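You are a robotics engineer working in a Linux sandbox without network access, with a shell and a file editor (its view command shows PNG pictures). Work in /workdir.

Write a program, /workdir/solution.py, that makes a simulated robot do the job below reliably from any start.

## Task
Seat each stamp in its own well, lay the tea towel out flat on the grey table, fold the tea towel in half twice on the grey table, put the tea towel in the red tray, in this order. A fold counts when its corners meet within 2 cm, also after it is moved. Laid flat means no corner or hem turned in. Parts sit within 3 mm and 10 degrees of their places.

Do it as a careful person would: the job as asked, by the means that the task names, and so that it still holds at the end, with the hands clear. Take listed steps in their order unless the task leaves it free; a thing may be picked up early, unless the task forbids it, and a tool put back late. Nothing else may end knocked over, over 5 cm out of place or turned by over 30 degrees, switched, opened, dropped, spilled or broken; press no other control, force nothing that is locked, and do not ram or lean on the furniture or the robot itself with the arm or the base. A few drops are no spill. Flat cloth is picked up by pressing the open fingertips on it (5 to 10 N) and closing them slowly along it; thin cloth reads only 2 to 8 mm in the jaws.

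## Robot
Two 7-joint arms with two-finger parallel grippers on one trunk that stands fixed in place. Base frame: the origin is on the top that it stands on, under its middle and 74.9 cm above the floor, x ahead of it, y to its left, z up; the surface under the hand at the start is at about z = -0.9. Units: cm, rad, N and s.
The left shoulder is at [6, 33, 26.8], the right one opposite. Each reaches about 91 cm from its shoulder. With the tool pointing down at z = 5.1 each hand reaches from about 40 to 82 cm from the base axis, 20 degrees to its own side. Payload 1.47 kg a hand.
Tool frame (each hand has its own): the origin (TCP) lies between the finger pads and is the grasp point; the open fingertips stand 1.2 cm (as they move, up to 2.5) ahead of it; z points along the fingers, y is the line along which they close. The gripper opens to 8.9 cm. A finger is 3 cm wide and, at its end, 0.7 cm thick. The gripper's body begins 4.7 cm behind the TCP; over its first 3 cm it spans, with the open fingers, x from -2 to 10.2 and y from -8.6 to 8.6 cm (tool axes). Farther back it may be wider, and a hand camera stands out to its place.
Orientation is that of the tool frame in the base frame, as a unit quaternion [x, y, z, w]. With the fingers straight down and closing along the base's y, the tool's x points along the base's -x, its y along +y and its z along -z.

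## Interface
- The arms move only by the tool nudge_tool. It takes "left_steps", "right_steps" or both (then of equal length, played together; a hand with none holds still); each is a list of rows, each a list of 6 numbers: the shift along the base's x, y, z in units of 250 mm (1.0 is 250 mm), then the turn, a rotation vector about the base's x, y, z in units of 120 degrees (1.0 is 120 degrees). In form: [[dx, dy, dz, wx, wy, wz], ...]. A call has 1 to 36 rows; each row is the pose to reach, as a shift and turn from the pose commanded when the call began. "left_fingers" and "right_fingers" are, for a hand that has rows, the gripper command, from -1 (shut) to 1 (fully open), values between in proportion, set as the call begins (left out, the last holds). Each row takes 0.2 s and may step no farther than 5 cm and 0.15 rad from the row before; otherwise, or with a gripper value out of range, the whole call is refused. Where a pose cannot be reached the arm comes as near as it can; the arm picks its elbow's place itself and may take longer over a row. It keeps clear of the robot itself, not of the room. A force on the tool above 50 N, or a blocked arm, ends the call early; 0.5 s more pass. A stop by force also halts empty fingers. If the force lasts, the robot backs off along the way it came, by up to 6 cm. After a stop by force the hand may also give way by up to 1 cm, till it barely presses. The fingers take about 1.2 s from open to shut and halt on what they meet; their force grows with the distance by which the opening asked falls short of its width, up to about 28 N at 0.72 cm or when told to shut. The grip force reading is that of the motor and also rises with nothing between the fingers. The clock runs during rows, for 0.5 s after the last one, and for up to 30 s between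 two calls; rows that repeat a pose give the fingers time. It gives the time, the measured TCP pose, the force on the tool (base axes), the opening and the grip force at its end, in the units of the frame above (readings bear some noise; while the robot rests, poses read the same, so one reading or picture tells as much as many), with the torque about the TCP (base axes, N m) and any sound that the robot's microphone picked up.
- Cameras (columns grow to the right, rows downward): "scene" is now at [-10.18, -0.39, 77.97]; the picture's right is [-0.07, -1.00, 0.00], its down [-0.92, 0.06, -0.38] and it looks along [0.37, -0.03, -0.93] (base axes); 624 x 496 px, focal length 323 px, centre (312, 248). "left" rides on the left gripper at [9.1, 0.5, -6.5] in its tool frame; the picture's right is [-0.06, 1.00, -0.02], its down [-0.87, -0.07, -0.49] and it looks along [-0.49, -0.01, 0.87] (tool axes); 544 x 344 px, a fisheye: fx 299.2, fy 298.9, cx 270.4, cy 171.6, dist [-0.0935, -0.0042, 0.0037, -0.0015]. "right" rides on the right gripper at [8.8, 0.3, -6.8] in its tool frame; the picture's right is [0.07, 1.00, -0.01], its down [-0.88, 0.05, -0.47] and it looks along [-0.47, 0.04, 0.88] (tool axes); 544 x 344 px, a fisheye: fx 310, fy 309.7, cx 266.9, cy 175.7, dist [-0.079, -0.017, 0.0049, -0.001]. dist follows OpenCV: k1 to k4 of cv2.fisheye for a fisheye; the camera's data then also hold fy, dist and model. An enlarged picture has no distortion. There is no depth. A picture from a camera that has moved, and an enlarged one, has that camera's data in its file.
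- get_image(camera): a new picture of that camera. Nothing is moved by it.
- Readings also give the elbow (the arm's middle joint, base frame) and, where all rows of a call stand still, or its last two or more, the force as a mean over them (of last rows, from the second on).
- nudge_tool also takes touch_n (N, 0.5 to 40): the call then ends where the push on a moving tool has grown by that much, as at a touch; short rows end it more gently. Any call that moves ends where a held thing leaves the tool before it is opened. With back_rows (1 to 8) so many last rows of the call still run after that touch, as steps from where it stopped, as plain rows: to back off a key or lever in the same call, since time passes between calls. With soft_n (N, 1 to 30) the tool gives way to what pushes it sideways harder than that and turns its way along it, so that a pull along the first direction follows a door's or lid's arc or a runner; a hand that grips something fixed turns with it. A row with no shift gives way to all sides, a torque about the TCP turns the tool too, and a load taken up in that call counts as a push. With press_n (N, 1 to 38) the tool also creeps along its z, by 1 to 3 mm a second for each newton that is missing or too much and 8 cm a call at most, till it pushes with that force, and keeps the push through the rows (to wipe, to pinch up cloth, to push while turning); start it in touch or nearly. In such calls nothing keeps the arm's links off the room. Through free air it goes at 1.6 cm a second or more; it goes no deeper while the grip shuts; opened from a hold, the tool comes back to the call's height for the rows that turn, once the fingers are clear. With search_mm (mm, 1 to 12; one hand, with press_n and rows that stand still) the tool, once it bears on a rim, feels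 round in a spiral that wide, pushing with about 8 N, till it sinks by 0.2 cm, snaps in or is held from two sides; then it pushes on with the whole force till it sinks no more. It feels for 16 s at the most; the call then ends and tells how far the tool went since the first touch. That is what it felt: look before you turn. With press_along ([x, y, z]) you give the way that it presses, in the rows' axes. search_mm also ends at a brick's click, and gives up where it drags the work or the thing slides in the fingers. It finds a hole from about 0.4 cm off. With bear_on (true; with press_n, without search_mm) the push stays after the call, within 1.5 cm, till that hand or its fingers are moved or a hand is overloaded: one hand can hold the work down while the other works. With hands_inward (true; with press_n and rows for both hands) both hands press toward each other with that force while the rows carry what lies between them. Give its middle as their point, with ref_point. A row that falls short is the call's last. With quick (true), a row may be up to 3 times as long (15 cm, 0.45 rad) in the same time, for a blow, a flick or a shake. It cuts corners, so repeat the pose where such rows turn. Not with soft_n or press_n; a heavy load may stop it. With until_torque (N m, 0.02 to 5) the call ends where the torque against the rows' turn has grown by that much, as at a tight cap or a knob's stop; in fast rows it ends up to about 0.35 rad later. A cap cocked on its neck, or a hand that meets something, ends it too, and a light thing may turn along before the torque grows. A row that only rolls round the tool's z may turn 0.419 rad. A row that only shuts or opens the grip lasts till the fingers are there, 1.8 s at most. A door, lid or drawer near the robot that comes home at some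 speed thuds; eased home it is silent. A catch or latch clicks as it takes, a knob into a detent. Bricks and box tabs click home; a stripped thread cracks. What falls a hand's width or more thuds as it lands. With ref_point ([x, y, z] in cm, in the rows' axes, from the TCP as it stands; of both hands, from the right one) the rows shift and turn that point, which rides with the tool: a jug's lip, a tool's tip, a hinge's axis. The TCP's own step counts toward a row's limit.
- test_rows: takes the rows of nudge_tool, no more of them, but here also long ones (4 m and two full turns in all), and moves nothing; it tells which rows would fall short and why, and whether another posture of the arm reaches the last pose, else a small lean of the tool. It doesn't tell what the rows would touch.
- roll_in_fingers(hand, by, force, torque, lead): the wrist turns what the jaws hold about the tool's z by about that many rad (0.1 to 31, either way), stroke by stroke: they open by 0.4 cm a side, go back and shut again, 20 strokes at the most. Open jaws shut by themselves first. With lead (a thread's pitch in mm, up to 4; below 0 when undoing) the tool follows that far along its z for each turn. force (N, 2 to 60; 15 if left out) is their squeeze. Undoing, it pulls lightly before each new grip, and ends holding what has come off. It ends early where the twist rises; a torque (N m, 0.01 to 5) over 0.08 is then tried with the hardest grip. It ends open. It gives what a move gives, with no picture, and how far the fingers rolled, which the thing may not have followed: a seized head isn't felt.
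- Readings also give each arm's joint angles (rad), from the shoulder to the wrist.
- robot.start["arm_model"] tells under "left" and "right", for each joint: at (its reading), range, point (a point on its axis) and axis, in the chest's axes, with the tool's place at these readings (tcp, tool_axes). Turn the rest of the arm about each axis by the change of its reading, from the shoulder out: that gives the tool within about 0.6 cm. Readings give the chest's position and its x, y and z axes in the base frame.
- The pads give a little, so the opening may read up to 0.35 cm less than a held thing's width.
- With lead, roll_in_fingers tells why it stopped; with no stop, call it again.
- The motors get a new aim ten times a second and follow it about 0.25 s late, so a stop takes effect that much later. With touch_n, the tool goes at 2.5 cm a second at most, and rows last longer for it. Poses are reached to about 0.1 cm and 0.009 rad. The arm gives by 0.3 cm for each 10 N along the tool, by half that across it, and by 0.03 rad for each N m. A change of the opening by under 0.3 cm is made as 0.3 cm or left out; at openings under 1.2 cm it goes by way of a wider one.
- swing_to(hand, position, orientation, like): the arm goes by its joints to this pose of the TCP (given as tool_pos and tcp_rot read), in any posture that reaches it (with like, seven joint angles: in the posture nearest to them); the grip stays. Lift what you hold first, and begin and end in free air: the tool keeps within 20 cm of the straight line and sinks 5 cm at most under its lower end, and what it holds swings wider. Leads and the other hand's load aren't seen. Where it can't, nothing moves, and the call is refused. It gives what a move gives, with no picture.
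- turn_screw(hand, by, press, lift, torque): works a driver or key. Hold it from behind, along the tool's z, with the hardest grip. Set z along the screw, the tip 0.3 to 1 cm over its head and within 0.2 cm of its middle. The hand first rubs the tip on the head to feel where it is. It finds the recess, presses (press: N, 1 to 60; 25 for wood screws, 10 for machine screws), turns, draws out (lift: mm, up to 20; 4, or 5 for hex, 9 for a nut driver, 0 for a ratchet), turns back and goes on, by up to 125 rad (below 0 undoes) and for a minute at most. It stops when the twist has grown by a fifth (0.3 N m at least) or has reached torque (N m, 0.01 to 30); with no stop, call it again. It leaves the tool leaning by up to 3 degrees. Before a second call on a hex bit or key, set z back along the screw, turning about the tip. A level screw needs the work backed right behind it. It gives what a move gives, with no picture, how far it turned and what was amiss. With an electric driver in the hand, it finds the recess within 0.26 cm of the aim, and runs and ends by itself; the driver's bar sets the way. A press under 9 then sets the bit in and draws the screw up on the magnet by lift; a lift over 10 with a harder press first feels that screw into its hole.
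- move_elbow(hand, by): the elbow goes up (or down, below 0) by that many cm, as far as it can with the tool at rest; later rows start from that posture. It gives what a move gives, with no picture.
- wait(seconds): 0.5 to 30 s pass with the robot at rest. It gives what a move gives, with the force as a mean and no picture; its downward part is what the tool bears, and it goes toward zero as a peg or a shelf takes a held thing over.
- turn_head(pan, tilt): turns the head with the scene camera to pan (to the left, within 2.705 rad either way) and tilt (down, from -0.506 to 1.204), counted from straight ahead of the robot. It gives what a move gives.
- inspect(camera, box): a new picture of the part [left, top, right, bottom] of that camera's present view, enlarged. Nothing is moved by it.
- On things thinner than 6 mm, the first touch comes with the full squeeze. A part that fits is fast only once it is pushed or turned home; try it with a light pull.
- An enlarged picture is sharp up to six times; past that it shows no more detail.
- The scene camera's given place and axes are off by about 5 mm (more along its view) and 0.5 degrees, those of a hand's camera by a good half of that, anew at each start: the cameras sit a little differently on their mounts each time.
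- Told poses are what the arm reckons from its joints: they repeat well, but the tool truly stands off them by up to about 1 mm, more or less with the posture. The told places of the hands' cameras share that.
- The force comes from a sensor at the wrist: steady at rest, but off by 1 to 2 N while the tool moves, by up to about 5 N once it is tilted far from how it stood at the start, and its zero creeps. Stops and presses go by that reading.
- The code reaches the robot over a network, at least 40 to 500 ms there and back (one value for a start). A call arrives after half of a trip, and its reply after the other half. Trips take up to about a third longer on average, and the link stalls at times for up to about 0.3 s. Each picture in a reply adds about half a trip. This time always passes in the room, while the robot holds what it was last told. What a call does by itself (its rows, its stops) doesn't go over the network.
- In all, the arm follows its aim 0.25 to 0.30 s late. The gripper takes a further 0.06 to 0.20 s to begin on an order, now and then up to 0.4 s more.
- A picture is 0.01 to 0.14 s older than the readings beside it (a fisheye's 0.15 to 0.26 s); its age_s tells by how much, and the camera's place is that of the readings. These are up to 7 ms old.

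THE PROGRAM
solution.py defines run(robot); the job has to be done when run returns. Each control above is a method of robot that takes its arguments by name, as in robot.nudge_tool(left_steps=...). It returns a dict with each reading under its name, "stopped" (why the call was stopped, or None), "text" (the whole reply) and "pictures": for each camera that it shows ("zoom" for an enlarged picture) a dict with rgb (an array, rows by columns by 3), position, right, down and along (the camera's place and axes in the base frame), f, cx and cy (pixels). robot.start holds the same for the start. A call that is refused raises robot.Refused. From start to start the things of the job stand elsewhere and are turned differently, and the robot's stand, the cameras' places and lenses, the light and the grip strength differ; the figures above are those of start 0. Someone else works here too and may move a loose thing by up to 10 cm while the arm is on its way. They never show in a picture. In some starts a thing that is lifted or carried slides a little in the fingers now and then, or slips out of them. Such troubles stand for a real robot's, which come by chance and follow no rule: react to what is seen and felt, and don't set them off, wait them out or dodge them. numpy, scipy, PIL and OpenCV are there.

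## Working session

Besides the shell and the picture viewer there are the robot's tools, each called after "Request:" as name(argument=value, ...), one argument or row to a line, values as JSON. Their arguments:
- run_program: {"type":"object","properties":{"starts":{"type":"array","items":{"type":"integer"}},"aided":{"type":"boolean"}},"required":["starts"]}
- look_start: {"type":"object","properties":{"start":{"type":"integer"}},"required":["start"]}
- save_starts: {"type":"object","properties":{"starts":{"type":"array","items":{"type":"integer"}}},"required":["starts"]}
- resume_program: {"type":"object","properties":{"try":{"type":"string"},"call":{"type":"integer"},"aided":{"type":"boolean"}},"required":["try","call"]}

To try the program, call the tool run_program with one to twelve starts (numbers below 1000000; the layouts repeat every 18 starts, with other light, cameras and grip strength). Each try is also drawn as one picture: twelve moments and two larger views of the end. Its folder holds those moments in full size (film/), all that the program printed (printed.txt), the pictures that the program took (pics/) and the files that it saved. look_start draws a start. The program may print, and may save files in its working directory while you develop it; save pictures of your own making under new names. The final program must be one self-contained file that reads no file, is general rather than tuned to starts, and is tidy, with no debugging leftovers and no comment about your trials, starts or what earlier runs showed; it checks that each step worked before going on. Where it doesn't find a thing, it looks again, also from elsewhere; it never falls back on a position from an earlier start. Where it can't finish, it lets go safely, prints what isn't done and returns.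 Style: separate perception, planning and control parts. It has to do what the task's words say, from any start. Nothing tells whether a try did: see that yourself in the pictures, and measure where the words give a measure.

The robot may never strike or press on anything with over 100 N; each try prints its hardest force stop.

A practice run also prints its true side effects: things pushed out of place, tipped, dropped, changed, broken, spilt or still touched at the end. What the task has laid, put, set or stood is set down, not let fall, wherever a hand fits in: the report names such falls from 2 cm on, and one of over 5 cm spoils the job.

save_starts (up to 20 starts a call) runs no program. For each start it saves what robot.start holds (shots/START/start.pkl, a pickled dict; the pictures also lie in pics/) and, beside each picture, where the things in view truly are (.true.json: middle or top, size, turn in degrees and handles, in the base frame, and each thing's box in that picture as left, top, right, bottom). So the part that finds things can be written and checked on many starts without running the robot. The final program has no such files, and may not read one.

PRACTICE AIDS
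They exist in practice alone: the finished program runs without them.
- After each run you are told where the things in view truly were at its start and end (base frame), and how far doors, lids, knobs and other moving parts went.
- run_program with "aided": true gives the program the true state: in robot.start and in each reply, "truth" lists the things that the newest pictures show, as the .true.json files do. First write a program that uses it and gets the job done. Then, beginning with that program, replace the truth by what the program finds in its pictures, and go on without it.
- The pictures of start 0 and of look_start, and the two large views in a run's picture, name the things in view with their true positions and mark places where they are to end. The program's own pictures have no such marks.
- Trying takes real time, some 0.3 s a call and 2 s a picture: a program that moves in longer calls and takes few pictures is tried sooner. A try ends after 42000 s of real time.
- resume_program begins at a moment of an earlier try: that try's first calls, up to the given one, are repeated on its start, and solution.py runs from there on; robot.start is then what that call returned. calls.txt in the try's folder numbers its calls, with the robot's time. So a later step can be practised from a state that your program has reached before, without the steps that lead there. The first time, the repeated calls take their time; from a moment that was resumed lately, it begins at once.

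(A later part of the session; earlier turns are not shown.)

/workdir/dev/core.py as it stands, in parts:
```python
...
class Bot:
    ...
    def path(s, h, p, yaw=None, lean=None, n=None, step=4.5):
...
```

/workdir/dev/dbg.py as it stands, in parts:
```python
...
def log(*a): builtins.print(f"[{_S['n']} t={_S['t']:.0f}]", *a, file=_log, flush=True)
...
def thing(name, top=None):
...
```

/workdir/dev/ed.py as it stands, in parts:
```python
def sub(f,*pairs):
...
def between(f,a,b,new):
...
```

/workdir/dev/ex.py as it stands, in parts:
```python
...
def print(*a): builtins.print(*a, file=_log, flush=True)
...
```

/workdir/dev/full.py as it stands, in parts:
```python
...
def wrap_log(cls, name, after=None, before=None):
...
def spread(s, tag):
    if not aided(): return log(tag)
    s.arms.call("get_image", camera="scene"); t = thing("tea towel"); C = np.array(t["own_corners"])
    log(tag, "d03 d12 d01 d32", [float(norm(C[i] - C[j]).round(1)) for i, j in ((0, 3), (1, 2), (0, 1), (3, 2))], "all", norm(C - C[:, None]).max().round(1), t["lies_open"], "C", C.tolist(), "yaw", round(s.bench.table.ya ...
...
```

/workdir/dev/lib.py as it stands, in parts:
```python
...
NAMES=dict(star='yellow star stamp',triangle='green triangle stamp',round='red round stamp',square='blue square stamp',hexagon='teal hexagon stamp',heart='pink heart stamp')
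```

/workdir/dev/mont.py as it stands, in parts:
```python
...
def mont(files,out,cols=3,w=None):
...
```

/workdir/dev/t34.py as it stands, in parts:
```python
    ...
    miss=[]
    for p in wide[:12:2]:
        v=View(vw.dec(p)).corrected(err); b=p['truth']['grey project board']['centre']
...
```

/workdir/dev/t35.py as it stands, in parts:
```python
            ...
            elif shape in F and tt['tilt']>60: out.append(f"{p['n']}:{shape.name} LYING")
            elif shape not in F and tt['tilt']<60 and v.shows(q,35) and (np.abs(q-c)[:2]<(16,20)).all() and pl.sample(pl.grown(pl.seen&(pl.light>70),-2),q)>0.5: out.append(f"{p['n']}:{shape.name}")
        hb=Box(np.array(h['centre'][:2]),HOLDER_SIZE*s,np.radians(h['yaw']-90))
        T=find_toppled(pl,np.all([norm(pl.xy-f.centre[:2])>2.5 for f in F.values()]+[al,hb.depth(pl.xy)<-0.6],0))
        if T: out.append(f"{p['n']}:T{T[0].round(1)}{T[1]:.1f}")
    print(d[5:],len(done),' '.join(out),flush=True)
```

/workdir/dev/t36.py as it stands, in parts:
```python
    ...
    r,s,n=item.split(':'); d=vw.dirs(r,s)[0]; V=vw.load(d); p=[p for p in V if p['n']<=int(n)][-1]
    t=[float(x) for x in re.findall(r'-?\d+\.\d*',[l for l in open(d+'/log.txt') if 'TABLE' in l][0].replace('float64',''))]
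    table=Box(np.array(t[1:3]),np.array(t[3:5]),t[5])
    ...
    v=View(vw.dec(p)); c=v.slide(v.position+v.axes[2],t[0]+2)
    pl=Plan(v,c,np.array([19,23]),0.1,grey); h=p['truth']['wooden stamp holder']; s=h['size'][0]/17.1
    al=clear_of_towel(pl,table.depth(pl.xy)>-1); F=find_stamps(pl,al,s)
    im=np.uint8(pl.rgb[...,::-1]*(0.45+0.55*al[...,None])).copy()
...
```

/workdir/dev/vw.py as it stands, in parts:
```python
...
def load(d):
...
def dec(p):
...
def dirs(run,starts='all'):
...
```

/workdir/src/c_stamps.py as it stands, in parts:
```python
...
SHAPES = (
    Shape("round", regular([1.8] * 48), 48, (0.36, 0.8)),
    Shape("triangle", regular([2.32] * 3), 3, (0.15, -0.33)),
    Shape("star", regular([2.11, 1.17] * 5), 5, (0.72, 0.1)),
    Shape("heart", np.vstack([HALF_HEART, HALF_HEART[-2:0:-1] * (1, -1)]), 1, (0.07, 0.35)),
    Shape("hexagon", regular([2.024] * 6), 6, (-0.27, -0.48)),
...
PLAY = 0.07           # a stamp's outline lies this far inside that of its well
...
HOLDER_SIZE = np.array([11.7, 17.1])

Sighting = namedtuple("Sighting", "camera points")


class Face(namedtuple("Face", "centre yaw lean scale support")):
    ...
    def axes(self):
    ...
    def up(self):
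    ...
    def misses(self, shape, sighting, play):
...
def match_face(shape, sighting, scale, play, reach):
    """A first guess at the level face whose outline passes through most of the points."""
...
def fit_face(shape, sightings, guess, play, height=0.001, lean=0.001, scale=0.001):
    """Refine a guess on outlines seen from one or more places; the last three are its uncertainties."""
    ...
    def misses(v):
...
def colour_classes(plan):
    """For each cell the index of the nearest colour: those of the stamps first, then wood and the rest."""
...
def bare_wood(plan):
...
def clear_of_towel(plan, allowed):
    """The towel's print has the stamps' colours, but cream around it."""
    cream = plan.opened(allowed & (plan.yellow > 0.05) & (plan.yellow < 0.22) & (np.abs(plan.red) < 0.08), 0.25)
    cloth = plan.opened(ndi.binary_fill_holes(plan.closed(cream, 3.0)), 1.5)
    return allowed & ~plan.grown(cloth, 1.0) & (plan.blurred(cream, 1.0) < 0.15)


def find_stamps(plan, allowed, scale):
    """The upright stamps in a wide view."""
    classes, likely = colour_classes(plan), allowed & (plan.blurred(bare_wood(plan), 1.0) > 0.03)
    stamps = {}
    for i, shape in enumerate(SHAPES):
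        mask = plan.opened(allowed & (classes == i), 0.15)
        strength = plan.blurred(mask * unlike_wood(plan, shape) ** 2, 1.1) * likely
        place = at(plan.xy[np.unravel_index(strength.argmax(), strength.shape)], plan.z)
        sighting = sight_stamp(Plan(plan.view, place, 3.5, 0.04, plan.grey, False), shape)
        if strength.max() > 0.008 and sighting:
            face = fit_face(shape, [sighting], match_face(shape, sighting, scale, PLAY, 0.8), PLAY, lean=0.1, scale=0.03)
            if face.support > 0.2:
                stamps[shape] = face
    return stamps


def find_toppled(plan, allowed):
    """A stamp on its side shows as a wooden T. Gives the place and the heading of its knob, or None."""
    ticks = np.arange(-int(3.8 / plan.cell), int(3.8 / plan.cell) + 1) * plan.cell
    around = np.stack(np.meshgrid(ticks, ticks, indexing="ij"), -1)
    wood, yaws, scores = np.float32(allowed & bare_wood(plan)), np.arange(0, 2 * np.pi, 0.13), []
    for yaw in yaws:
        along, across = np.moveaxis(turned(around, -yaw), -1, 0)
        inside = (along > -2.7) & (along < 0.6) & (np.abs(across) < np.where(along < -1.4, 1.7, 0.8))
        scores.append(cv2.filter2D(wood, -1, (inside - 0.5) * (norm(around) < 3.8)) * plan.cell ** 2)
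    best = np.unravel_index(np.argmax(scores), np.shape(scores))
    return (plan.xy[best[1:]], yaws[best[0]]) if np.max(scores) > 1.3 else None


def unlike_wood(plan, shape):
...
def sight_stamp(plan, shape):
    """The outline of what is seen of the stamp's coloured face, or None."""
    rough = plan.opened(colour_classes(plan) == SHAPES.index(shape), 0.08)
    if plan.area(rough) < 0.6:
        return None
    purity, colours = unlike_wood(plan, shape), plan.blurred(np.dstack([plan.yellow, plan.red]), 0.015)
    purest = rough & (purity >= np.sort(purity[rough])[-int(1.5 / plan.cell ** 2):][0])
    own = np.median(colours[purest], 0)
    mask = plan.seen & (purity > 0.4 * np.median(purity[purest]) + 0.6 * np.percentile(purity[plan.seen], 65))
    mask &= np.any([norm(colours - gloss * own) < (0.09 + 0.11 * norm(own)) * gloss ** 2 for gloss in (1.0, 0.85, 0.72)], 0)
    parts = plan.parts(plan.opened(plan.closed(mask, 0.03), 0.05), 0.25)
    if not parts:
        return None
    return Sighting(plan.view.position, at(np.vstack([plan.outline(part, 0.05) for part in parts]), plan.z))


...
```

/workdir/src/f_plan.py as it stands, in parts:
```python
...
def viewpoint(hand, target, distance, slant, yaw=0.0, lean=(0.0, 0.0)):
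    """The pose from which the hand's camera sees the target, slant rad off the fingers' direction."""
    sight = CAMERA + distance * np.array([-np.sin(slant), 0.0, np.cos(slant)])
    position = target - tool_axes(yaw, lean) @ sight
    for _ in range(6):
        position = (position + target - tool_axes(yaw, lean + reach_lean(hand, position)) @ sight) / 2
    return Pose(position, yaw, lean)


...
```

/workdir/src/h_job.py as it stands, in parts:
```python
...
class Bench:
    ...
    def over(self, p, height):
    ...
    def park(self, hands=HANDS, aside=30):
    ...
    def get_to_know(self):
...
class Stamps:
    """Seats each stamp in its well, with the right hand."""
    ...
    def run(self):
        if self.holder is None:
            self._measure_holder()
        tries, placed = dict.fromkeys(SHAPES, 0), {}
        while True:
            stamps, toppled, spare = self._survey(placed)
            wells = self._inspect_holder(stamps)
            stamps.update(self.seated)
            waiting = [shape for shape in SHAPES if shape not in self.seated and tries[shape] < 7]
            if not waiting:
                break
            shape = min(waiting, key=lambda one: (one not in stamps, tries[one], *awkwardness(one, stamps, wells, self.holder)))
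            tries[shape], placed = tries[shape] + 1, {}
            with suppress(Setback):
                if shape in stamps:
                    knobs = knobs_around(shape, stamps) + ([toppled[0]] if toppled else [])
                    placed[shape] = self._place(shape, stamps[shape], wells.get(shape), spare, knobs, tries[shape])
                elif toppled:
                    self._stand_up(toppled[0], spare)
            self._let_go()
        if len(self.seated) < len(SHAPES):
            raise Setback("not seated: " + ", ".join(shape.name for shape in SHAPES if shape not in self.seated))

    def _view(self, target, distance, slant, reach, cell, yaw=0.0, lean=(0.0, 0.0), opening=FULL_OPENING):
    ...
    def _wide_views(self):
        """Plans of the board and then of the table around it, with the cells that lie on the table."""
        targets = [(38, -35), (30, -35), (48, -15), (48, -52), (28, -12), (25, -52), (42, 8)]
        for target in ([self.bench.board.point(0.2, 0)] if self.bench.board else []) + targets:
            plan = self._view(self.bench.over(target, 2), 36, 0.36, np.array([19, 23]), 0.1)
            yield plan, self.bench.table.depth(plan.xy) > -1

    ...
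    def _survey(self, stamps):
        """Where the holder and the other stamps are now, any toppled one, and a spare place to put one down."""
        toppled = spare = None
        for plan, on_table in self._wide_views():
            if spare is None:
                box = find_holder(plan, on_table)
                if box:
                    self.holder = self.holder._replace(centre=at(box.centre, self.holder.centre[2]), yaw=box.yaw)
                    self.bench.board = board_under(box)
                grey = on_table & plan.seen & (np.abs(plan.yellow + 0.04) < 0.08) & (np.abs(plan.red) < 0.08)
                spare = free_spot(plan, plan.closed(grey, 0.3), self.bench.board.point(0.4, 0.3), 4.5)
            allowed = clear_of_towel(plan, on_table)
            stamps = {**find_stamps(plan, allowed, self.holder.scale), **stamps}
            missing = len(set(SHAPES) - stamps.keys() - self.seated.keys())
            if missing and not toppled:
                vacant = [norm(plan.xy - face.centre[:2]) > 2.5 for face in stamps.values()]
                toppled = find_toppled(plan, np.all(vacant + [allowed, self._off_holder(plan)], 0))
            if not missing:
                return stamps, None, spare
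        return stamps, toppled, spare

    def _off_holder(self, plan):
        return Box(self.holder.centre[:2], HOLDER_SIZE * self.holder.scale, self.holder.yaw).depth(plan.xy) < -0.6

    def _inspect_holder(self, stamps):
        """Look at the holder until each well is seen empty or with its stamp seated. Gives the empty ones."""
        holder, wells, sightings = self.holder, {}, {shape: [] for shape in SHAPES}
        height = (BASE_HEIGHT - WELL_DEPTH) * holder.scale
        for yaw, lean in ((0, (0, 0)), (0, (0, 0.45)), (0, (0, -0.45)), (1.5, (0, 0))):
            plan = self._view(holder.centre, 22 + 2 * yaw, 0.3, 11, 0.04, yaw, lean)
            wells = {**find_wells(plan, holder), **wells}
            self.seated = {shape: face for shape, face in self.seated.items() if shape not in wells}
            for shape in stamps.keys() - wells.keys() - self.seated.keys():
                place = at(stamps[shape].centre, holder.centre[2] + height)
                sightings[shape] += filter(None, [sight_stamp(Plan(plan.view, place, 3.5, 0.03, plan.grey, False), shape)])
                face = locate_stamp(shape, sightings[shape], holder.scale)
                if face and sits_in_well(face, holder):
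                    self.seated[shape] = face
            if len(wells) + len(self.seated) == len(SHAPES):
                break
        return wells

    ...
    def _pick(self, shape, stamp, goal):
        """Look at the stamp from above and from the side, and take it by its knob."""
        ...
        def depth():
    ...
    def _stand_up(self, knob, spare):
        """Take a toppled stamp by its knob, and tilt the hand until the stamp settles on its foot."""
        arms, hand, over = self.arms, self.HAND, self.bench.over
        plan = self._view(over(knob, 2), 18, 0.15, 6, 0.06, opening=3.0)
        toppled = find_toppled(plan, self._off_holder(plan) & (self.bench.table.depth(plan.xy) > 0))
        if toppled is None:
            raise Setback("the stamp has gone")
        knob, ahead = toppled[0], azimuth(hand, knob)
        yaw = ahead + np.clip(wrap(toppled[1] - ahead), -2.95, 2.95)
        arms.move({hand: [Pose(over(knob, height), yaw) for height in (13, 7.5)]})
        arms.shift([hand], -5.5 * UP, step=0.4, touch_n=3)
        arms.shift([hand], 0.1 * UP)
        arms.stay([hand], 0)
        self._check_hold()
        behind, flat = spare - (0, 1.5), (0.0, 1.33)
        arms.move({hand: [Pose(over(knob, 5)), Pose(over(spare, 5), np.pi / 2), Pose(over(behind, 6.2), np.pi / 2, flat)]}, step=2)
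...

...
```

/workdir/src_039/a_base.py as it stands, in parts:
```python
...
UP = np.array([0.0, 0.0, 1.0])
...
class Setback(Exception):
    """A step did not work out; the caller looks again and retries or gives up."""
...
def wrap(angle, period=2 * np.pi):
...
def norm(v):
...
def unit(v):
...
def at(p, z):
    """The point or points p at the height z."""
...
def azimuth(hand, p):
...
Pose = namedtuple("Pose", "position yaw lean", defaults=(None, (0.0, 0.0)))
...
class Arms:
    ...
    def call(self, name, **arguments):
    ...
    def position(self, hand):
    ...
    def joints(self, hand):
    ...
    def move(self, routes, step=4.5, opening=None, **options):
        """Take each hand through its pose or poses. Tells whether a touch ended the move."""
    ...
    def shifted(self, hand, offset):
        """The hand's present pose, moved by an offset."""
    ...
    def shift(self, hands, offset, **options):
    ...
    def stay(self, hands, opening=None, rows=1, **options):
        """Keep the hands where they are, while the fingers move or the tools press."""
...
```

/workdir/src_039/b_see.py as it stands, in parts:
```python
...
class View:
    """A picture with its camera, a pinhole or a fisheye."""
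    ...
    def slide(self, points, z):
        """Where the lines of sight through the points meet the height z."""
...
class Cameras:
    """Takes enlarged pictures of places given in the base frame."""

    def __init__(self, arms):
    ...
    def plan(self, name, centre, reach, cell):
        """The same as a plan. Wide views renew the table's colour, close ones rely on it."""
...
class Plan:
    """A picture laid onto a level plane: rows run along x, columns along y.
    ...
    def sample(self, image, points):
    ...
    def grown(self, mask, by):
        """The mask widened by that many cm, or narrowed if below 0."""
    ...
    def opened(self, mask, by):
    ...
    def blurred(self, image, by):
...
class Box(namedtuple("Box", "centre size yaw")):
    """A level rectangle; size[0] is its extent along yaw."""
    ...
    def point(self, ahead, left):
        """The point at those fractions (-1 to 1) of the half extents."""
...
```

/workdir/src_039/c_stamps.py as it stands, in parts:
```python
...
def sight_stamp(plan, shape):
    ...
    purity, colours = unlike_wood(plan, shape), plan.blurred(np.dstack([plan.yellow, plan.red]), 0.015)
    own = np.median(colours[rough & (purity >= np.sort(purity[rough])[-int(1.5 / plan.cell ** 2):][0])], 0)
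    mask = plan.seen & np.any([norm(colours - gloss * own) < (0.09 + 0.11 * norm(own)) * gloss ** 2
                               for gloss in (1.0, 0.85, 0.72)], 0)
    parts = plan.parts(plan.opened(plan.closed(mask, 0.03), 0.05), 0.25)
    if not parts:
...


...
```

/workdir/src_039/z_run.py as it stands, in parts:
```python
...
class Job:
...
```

View /workdir/out/m.png

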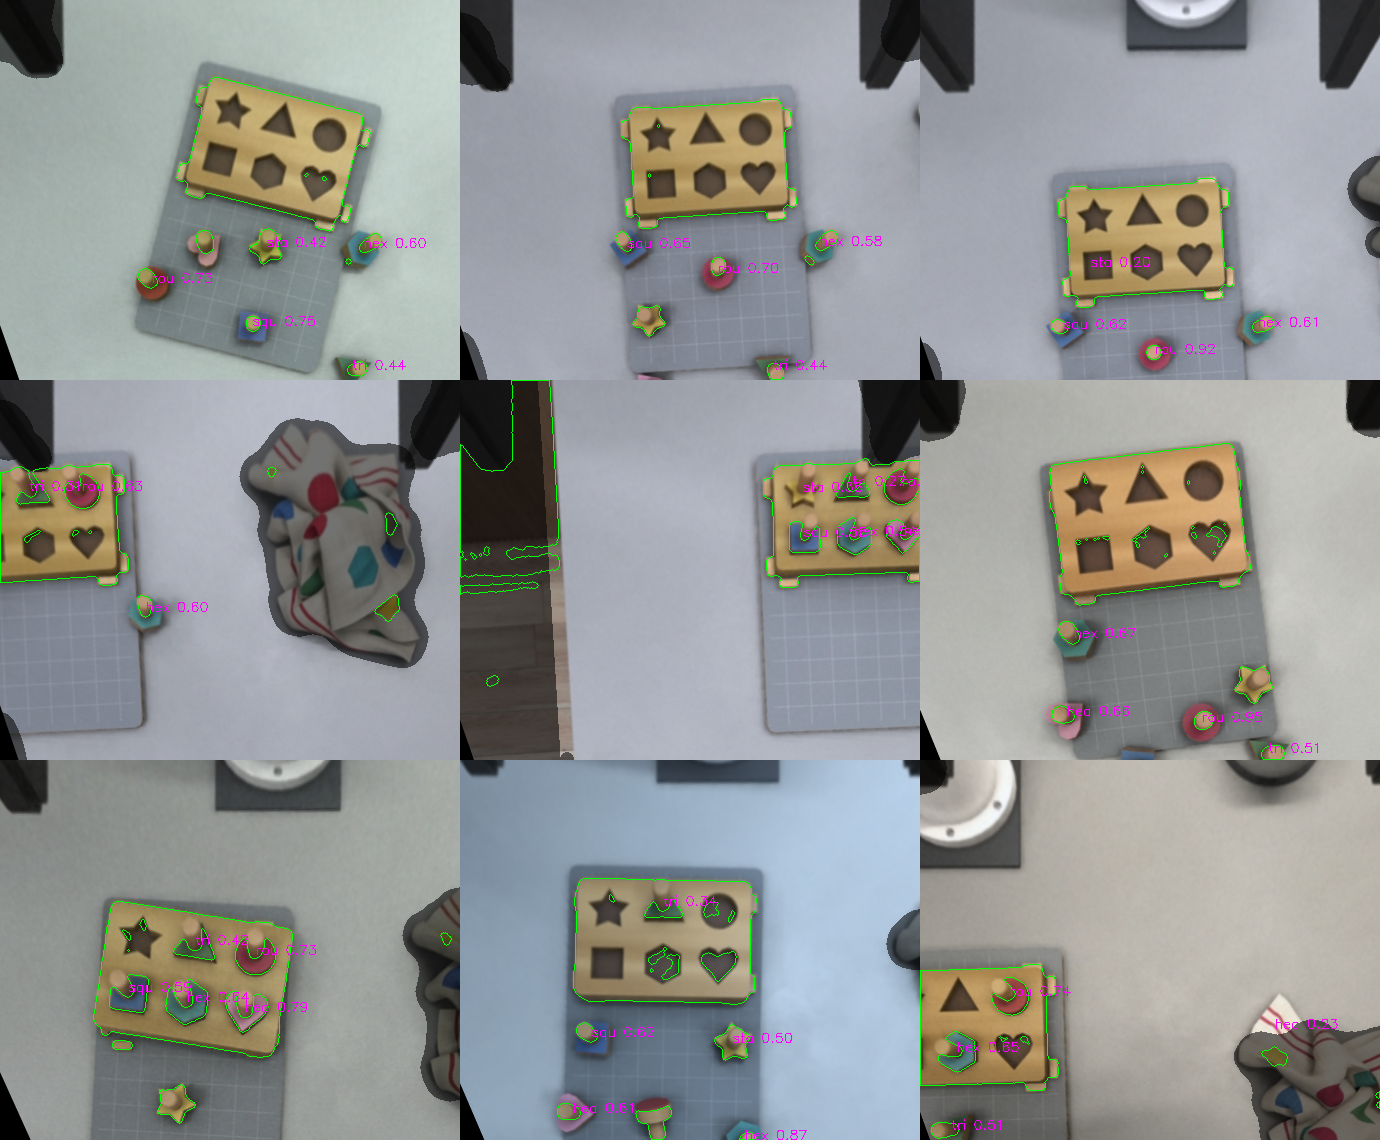

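```bash
cd /workdir; python3 - <<'E'
import sys; sys.path.insert(0,'dev')
from ed import *
between('src/c_stamps.py','def find_stamps(','def find_toppled(','''def find_stamps(plan, allowed, scale, shapes):
    """Those of the stamps that stand upright in a wide view."""
    classes, likely = colour_classes(plan), allowed & (plan.blurred(bare_wood(plan), 1.0) > 0.03)
    stamps = {}
    for shape in shapes:
        strength = plan.opened(classes == SHAPES.index(shape), 0.15) * unlike_wood(plan, shape) ** 2
        strength = (plan.blurred(strength, 1.1) - plan.blurred(strength, 2.5)) * likely
        for _ in range(4):
            if strength.max() < 0.004 or shape in stamps:
                break
            place = plan.xy[np.unravel_index(strength.argmax(), strength.shape)]
            strength[norm(plan.xy - place) < 3] = 0
            sighting = sight_stamp(Plan(plan.view, at(place, plan.z), 3.5, 0.04, plan.grey, False), shape)
            if sighting:
                face = fit_face(shape, [sighting], match_face(shape, sighting, scale, PLAY, 0.8), PLAY, lean=0.1, scale=0.03)
                if face.support > 0.28 and np.mean(face.misses(shape, sighting, PLAY) > 0.4) < 0.3:
                    stamps[shape] = face
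    return stamps


''')
sub('src/c_stamps.py','~plan.grown(cloth, 1.0) & (plan.blurred(cream, 1.0) < 0.15)','~plan.grown(cloth, 1.5)',
'cream = plan.opened(allowed & (plan.yellow > 0.05)','cream = plan.opened(allowed & plan.seen & (plan.yellow > 0.05)')
between('src/h_job.py','''            allowed = clear_of_towel(plan, on_table)''','    def _off_holder','''            allowed = clear_of_towel(plan, on_table)
            missing = [shape for shape in SHAPES if shape not in stamps and shape not in self.seated]
            stamps = {**stamps, **find_stamps(plan, allowed, self.holder.scale, missing)}
            if all(shape in stamps for shape in missing):
                return stamps, None, spare
            looks.append((plan, allowed))
        found = (find_toppled(plan, allowed & self._vacant(plan, stamps)) for plan, allowed in looks)
        return stamps, max(filter(None, found), default=None), spare

''')
between('src/h_job.py','    def _off_holder','    def _inspect_holder','''    def _vacant(self, plan, stamps):
        """The cells of the table that neither the holder nor one of these stamps takes up."""
        holder = Box(self.holder.centre[:2], HOLDER_SIZE * self.holder.scale, self.holder.yaw)
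        return np.all([self.bench.table.depth(plan.xy) > 0.5, holder.depth(plan.xy) < -1.0]
                      + [norm(plan.xy - face.centre[:2]) > 2.5 for face in stamps.values()], 0)

''')
sub('src/h_job.py','        toppled = spare = None\n','        looks, spare = [], None\n',
'self._off_holder(plan) & (self.bench.table.depth(plan.xy) > 0)','self._vacant(plan, {})',
'[toppled[0]] if','[toppled.knob] if','self._stand_up(toppled[0], spare)','self._stand_up(toppled.knob, spare)',
'knob, ahead = toppled[0],','knob, ahead = toppled.knob,','toppled[1] - ahead','toppled.yaw - ahead',
'self.bench.board.point(0.2, 0)','self.bench.board.point(0.35, 0)','np.array([19, 23])','23')
sub('src/c_stamps.py','''    return (plan.xy[best[1:]], yaws[best[0]]) if''','''    return Toppled(np.max(scores), plan.xy[best[1:]], yaws[best[0]]) if''',
'''Sighting = namedtuple("Sighting", "camera points")
''','''Sighting = namedtuple("Sighting", "camera points")
Toppled = namedtuple("Toppled", "score knob yaw")
''','''shows as a wooden T. Gives the place and the heading of its knob, or None."""''','''shows as a wooden T. Gives the place and the heading of its knob, or None."""''')
sub('dev/t35.py','F=find_stamps(pl,al,s)','F=find_stamps(pl,al,s,SHAPES)','np.array([19,23])','23','[al,hb.depth(pl.xy)<-0.6]','[al,table.depth(pl.xy)>0.5,hb.depth(pl.xy)<-1]',"T{T[0].round(1)}{T[1]:.1f}","T{T[0]:.1f}{T[1].round(1)}{T[2]:.1f}",
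"and pl.sample(pl.grown(pl.seen&(pl.light>70),-2),q)>0.5","and norm(q[:2]-h['centre'][:2])>7")
sub('dev/t36.py','F=find_stamps(pl,al,s)','F=find_stamps(pl,al,s,SHAPES)','np.array([19,23])','23')
E
time python3 dev/t35.py 39,31 all
```

```text
039_start36 4 17:heart 17:T1.7[ 44.2 -43.1]0.1 38:heart 38:T1.6[ 44.2 -43.1]0.1 105:heart 105:T1.7[ 44.2 -43. ]0.3
039_start37 4 
039_start39 24 82:T3.3[ 51.2 -39.2]0.1 88:T1.3[ 51.  -38.7]5.9 91:T2.8[ 50.7 -39.5]6.2 121:T3.4[ 51.  -39.3]0.1 124:T3.3[ 51.3 -39.2]0.1 130:T1.6[ 50.9 -38.8]6.0 212:T3.4[ 51.  -39.3]0.1 215:T3.3[ 51.2 -39.2]0.1 221:T1.6[ 50.9 -38.8]6.0 225:T2.9[ 50.7 -39.3]0.1 260:T3.3[ 51.2 -39.2]0.1
039_start41 4 
039_start43 3 17:heart 17:T1.5[ 51.7 -41. ]0.8 108:heart 108:T1.5[ 51.3 -41.1]0.8
039_start44 11 234:star 234:T2.1[ 45.8 -42.4]0.5
039_start45 4 17:T1.8[ 51.6 -37.3]1.4 109:T1.7[ 51.7 -37.4]1.3
039_start46 5 
039_start47 9 
039_start48 4 
039_start50 24 126:T1.4[ 40.4 -27.8]2.5 129:T1.4[ 43.9 -31. ]6.2 202:T1.6[ 43.9 -30.5]6.2 272:T1.4[ 40.  -27.3]2.5 388:T1.4[ 40.2 -27.4]2.3 391:T1.6[ 43.4 -30.6]6.2
039_start51 6 17:heart 17:T1.7[ 49.3 -44.5]0.8 38:heart 38:T1.7[ 49.3 -44.5]0.8 105:heart 105:T1.7[ 49.1 -44.5]0.8 128:heart 128:T1.6[ 49.1 -44.5]0.8
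031_start0 4 
031_start1 5 17:T2.0[ 54.5 -41. ]1.4 38:T1.7[ 55.3 -40.9]0.8 104:T1.7[ 54.  -40.7]1.7
031_start2 3 
031_start3 5 
031_start4 4 96:T2.0[ 55.2 -48.3]3.2
031_start5 4 
031_start6 4 17:T1.4[ 55.3 -46.3]1.2 104:T1.5[ 55.1 -46.5]1.3
031_start7 4 17:heart 17:T1.3[ 52.4 -41.6]0.0 106:T1.3[ 52.1 -41.5]0.1
031_start8 11 
031_start9 18 17:heart 17:T1.4[ 52.8 -37.6]0.8 97:heart 97:T1.4[ 52.8 -37.7]0.8 169:T1.5[ 55.7 -33.9]3.2 175:T3.1[ 57.2 -33.3]6.2 178:T3.0[ 57.  -34.2]6.2 201:T3.0[ 57.1 -33.8]6.2 204:T1.6[ 55.7 -33.8]3.2 210:T3.2[ 57.1 -33.3]6.2 238:T3.0[ 57.  -34.1]6.2 282:T3.0[ 57.1 -33.8]6.2 285:T1.8[ 55.5 -33.9]3.2 291:T3.1[ 57.1 -33.3]6.2 294:T2.9[ 57.  -34.2]6.2
031_start11 5 
031_start13 3 
real	3m6.561s
user	3m3.003s
sys	0m3.077s
```

```bash
cd /workdir; cat > dev/t37.py <<'E'
import sys; sys.path.insert(0,'dev')
from lib import *
import vw
ims=[]
for item in sys.argv[1].split(','):
    r,s,n,name=item.split(':'); d=vw.dirs(r,s)[0]; V=vw.load(d); p=[p for p in V if p['n']<=int(n)][-1]
    shape=[x for x in SHAPES if x.name==name][0]; t=p['truth'][NAMES[name]]; sc=p['truth']['wooden stamp holder']['size'][0]/17.1
    z=float([l for l in open(d+'/log.txt') if 'TABLE' in l][0].split()[3])
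    v=View(vw.dec(p)); c=v.slide(v.position+v.axes[2],z+2); W=Plan(v,c,23,0.1,None)
    pl=Plan(v,at(t['centre'],z+2),3.5,0.04,W.grey,False); sg=sight_stamp(pl,shape)
    st=W.opened(colour_classes(W)==SHAPES.index(shape),0.15)*unlike_wood(W,shape)**2
    print(item,'strength',W.sample(W.blurred(st,1.1)-W.blurred(st,2.5),np.array([t['centre'][:2]])),'wood',W.sample(W.blurred(bare_wood(W),1),np.array([t['centre'][:2]])),end=' ')
    im=np.uint8(pl.rgb[...,::-1]).copy()
    if sg:
        for q in (sg.points[:,:2]-pl.low)/pl.cell: im[int(round(q[0])),int(round(q[1]))]=(0,255,0)
        f=fit_face(shape,[sg],match_face(shape,sg,sc,PLAY,0.8),PLAY,lean=0.1,scale=0.03); print(f.support,np.mean(f.misses(shape,sg,PLAY)>0.4),end='')
    print()
    g=lambda a,lo,hi: cv2.applyColorMap(np.uint8(np.clip((a-lo)/(hi-lo),0,1)*255),cv2.COLORMAP_TURBO)
    ims+=[np.hstack([im,g(pl.yellow,-0.2,0.8),g(pl.red,0.0,0.6),g(colour_classes(pl),0,9)])]
mont(ims,'out/m.png',2)
E
python3 dev/t37.py 39:36:17:heart,39:43:17:heart,39:51:17:heart,31:7:17:heart,31:9:17:heart,39:44:234:star
```

```text
39:36:17:heart strength [0.02] wood [0.38] 
39:43:17:heart strength [0.02] wood [0.32] 
39:51:17:heart strength [0.02] wood [0.39] 
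31:7:17:heart strength [0.02] wood [0.32] 
31:9:17:heart strength [0.03] wood [0.34] 0.11470492665683567 0.0
39:44:234:star strength [0.] wood [0.74] 0.5864259035174479 0.0
```

View /workdir/out/m.png

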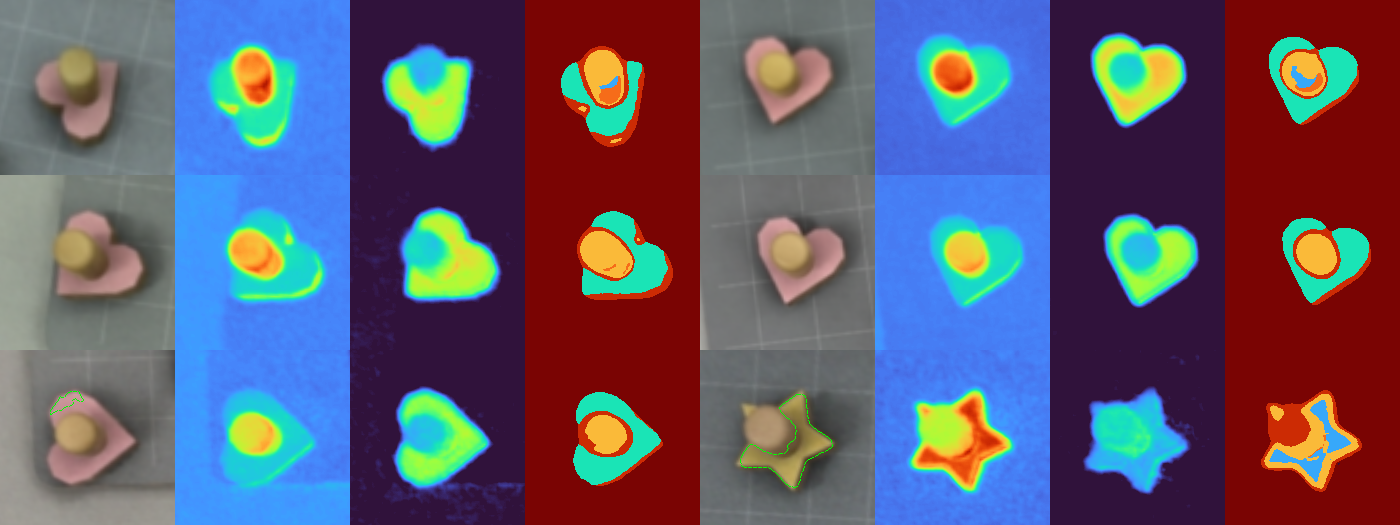

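```bash
cd /workdir; python3 - <<'E'
import sys; sys.path.insert(0,'dev')
from ed import *
between('src/c_stamps.py','    purest = rough &','    mask &= np.any','''    own = np.median(colours[rough & (purity >= np.sort(purity[rough])[-int(1.5 / plan.cell ** 2):][0])], 0)
    backdrop = np.percentile(colours[plan.seen], 65, axis=0)
    mask = plan.seen & ((colours - backdrop) @ unit(own - backdrop) > 0.4 * norm(own - backdrop))
''')
sub('src/c_stamps.py','5, (0.72, 0.1))','5, (0.66, 0.1))','for _ in range(4):\n            if strength.max() < 0.004','for _ in range(6):\n            if strength.max() < 0.0015')
E
(python3 dev/t35.py 39,31 all > out/t35.txt &) ; python3 dev/t34.py 39 star,heart,triangle 2>&1 | cut -c1-330; sleep 45; cat out/t35.txt | cut -c1-250
```

```text
Traceback (most recent call last):
  File "/workdir/dev/t34.py", line 39, in <module>
    F=find_stamps(pl,pl.xy[...,0]<62,holder.scale)
TypeError: find_stamps() missing 1 required positional argument: 'shapes'
039_start36 4 
039_start37 4 
039_start39 24 82:T3.3[ 51.2 -39.2]0.1 88:T1.3[ 51.  -38.7]5.9 91:T2.8[ 50.7 -39.5]6.2 121:T3.4[ 51.  -39.3]0.1 124:T3.3[ 51.3 -39.2]0.1 130:T1.6[ 50.9 -38.8]6.0 212:T3.4[ 51.  -39.3]0.1 215:T3.3[ 51.2 -39.2]0.1 221:T1.6[ 50.9 -38.8]6.0 225:T2.9[ 50.
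039_start41 4 
039_start43 3 
039_start44 11 
```

```bash
cd /workdir; sed -i 's/for p in wide\[:12:2\]:/for p in []:/' dev/t34.py; python3 dev/t34.py 39,31 2>&1 | python3 -c "
import sys,re
for l in sys.stdin:
    w=l.split(); h=[float(x) for x in re.findall(r':(-?\d\.\d+)/',l)]
    print(w[0],len(h),min(h),max(h),[x for x in w[1:] if 'X' in x or re.match(r'..[34]:',x)])
"; cat out/t35.txt | cut -c1-200 | tail -18
```

```text
039_start36 21 -0.13 0.09 []
039_start37 21 -0.09 0.18 []
039_start39 15 -0.03 0.17 []
039_start41 21 -0.01 0.16 []
039_start43 21 -0.18 0.13 []
039_start44 33 -0.17 0.04 []
039_start45 21 -0.11 0.1 []
039_start46 21 -0.08 0.09 []
039_start47 21 -0.04 0.11 []
039_start48 21 -0.03 0.14 []
039_start50 33 -0.23 0.11 []
039_start51 21 -0.12 0.05 []
031_start0 26 -0.17 0.1 ['heX4(0.20,0.19)']
031_start1 21 -0.11 0.11 []
031_start2 21 -0.19 0.06 []
031_start3 25 -0.13 0.06 ['sqX4(0.23,0.23)', 'sqX4(0.23,0.23)']
031_start4 26 -0.18 0.06 ['trX4(0.43,0.00)']
031_start5 21 -0.13 0.11 []
031_start6 21 -0.12 0.07 []
031_start7 21 -0.11 0.1 []
031_start8 21 -0.09 0.08 []
031_start9 15 -0.08 0.04 []
031_start11 21 0.0 0.11 []
031_start13 21 -0.03 0.11 []
039_start45 4 
039_start46 5 
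039_start47 9 99:heart![ 30. -33.]
039_start48 4 
039_start50 24 126:T1.4[ 40.4 -27.8]2.5 129:T1.4[ 43.9 -31. ]6.2 202:T1.6[ 43.9 -30.5]6.2 272:T1.4[ 40.  -27.3]2.5 388:T1.4[ 40.2 -27.4]2.3 391:T1.6[ 43.4 -30.6]6.2
039_start51 6 
031_start0 4 
031_start1 5 
031_start2 3 
031_start3 5 
031_start4 4 
031_start5 4 
031_start6 4 
031_start7 4 
031_start8 11 
031_start9 18 169:T1.5[ 55.7 -33.9]3.2 175:T3.1[ 57.2 -33.3]6.2 178:T3.0[ 57.  -34.2]6.2 201:T3.0[ 57.1 -33.8]6.2 204:T1.6[ 55.7 -33.8]3.2 210:T3.2[ 57.1 -33.3]6.2 238:T3.0[ 57.  -34.1]6.2 282:T3.0[ 5
031_start11 5 
031_start13 3 
```

```bash
cd /workdir; python3 - <<'E'
import sys; sys.path.insert(0,'dev')
from ed import *
sub('src/c_stamps.py','''def find_stamps(plan, allowed, scale, shapes):
    """Those of the stamps that stand upright in a wide view."""''','''def clear_of_stamps(plan, allowed, stamps):
    return np.all([allowed] + [norm(plan.xy - face.centre[:2]) > 2.5 for face in stamps.values()], 0)


def find_stamps(plan, allowed, scale, known):
    """The known stamps, and those of the others that stand upright in a wide view."""''',
'''    stamps = {}
    for shape in shapes:
''','''    stamps = dict(known)
    for shape in (shape for shape in SHAPES if shape not in known):
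''','plan.blurred(strength, 2.5)) * likely','plan.blurred(strength, 2.5)) * clear_of_stamps(plan, likely, stamps)',
'np.max(scores) > 1.3','np.max(scores) > 1.7')
between('src/h_job.py','''            missing = [shape''','    def _inspect_holder','''            stamps = find_stamps(plan, allowed, self.holder.scale, stamps)
            if len(stamps) == len(SHAPES):
                return stamps, None, spare
            looks.append((plan, allowed & self._beside_holder(plan)))
        found = (find_toppled(plan, clear_of_stamps(plan, allowed, stamps)) for plan, allowed in looks)
        return stamps, max(filter(None, found), key=lambda toppled: toppled.score, default=None), spare

    def _beside_holder(self, plan):
        holder = Box(self.holder.centre[:2], HOLDER_SIZE * self.holder.scale, self.holder.yaw)
        return (self.bench.table.depth(plan.xy) > 0.5) & (holder.depth(plan.xy) < -1.0)

''')
sub('src/h_job.py','self._vacant(plan, {})','self._beside_holder(plan)','self._survey(placed)','self._survey({**placed, **self.seated})')
E
cat > dev/e24.py <<'E'
# stamps only; one stamp is laid on its side on purpose
def run(robot):
    try:
        job = Job(robot); b, S = job.bench, job.stamps
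        k = int(np.asarray(robot.start["pictures"]["scene"]["rgb"], np.int64).sum() % 1009)
        victim = SHAPES[k % 6]; final_yaw = (k // 6 % 8) * np.pi / 4; log("VICTIM", victim.name, round(final_yaw, 1))
        aw = awkwardness
        globals()["awkwardness"] = lambda shape, *a: (9, 0) if shape is victim else aw(shape, *a)
        place0, state = Stamps._place, []
        def place(self, shape, stamp, well, spare, knobs, tries):
            if shape is not victim or state or len(self.seated) < 5: return place0(self, shape, stamp, well, spare, knobs, tries)
            state.append(1); arms, over, hand = self.arms, b.over, "right"
            self._pick(shape, stamp, stamp._replace(lean=np.zeros(2)))
            arms.move({hand: [arms.shifted(hand, 2 * UP), Pose(over(spare, 8), np.pi / 2), Pose(over(spare - (0, 3), 6), np.pi / 2, (0, 1.3))]}, step=2)
            arms.shift([hand], -3.0 * UP, step=0.3, touch_n=2); log("LAY", arms.position(hand) - b.z * UP, arms.joints(hand))
            arms.stay([hand], 4.5, rows=4)
            arms.move({hand: [arms.shifted(hand, 5 * UP), Pose(over(spare, 14), 0.0)]}, step=3)
            plan = self._view(over(spare, 2), 18, 0.15, 6, 0.06, opening=3.0)
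            t = find_toppled(plan, self._beside_holder(plan)); log("T0", t, thing(NAMES[shape.name]))
            if t:
                arms.move({hand: [Pose(over(t.knob, h), t.yaw) for h in (13, 7.5)]})
                arms.shift([hand], -5.5 * UP, step=0.4, touch_n=3); arms.shift([hand], 0.1 * UP); arms.stay([hand], 0)
                goal = b.board.point(0.55 + 0.2 * (k % 3), -0.4); az = azimuth(hand, goal)
                arms.move({hand: [Pose(over(t.knob, 5)), Pose(over(goal, 5), az + np.clip(wrap(final_yaw - az), -2.95, 2.95))]}, step=2)
                arms.shift([hand], -3 * UP, step=0.4, touch_n=3); arms.stay([hand], 3.0)
            raise Setback("toppled on purpose")
        Stamps._place = place
        wrap_log(Stamps, "_stand_up", lambda s, r, *a: (s.arms.call("get_image", camera="scene"), log("STOOD", thing(NAMES[victim.name]))), lambda s, knob, spare: log("STAND", knob, spare, thing(NAMES[victim.name])))
        b.get_to_know(); S.run(); b.park(); log("END")
    except Exception as e: log("END", repr(e), traceback.format_exc()[-700:])
E
sed -n '/^class Stamps/,/def _view/p' src/h_job.py | tail -26; sh dev/b.sh dev/full.py dev/e24.py
```

```text
        self.seated = {}      # the faces of the stamps that were seen to sit in their wells

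    def run(self):
        if self.holder is None:
            self._measure_holder()
        tries, placed = dict.fromkeys(SHAPES, 0), {}
        while True:
            stamps, toppled, spare = self._survey({**placed, **self.seated})
            wells = self._inspect_holder(stamps)
            stamps.update(self.seated)
            waiting = [shape for shape in SHAPES if shape not in self.seated and tries[shape] < 7]
            if not waiting:
                break
            shape = min(waiting, key=lambda one: (one not in stamps, tries[one], *awkwardness(one, stamps, wells, self.holder)))
            tries[shape], placed = tries[shape] + 1, {}
            with suppress(Setback):
                if shape in stamps:
                    knobs = knobs_around(shape, stamps) + ([toppled.knob] if toppled else [])
                    placed[shape] = self._place(shape, stamps[shape], wells.get(shape), spare, knobs, tries[shape])
                elif toppled:
                    self._stand_up(toppled.knob, spare)
            self._let_go()
        if len(self.seated) < len(SHAPES):
            raise Setback("not seated: " + ", ".join(shape.name for shape in SHAPES if shape not in self.seated))

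    def _view(self, target, distance, slant, reach, cell, yaw=0.0, lean=(0.0, 0.0), opening=FULL_OPENING):
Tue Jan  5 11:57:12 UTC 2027
```

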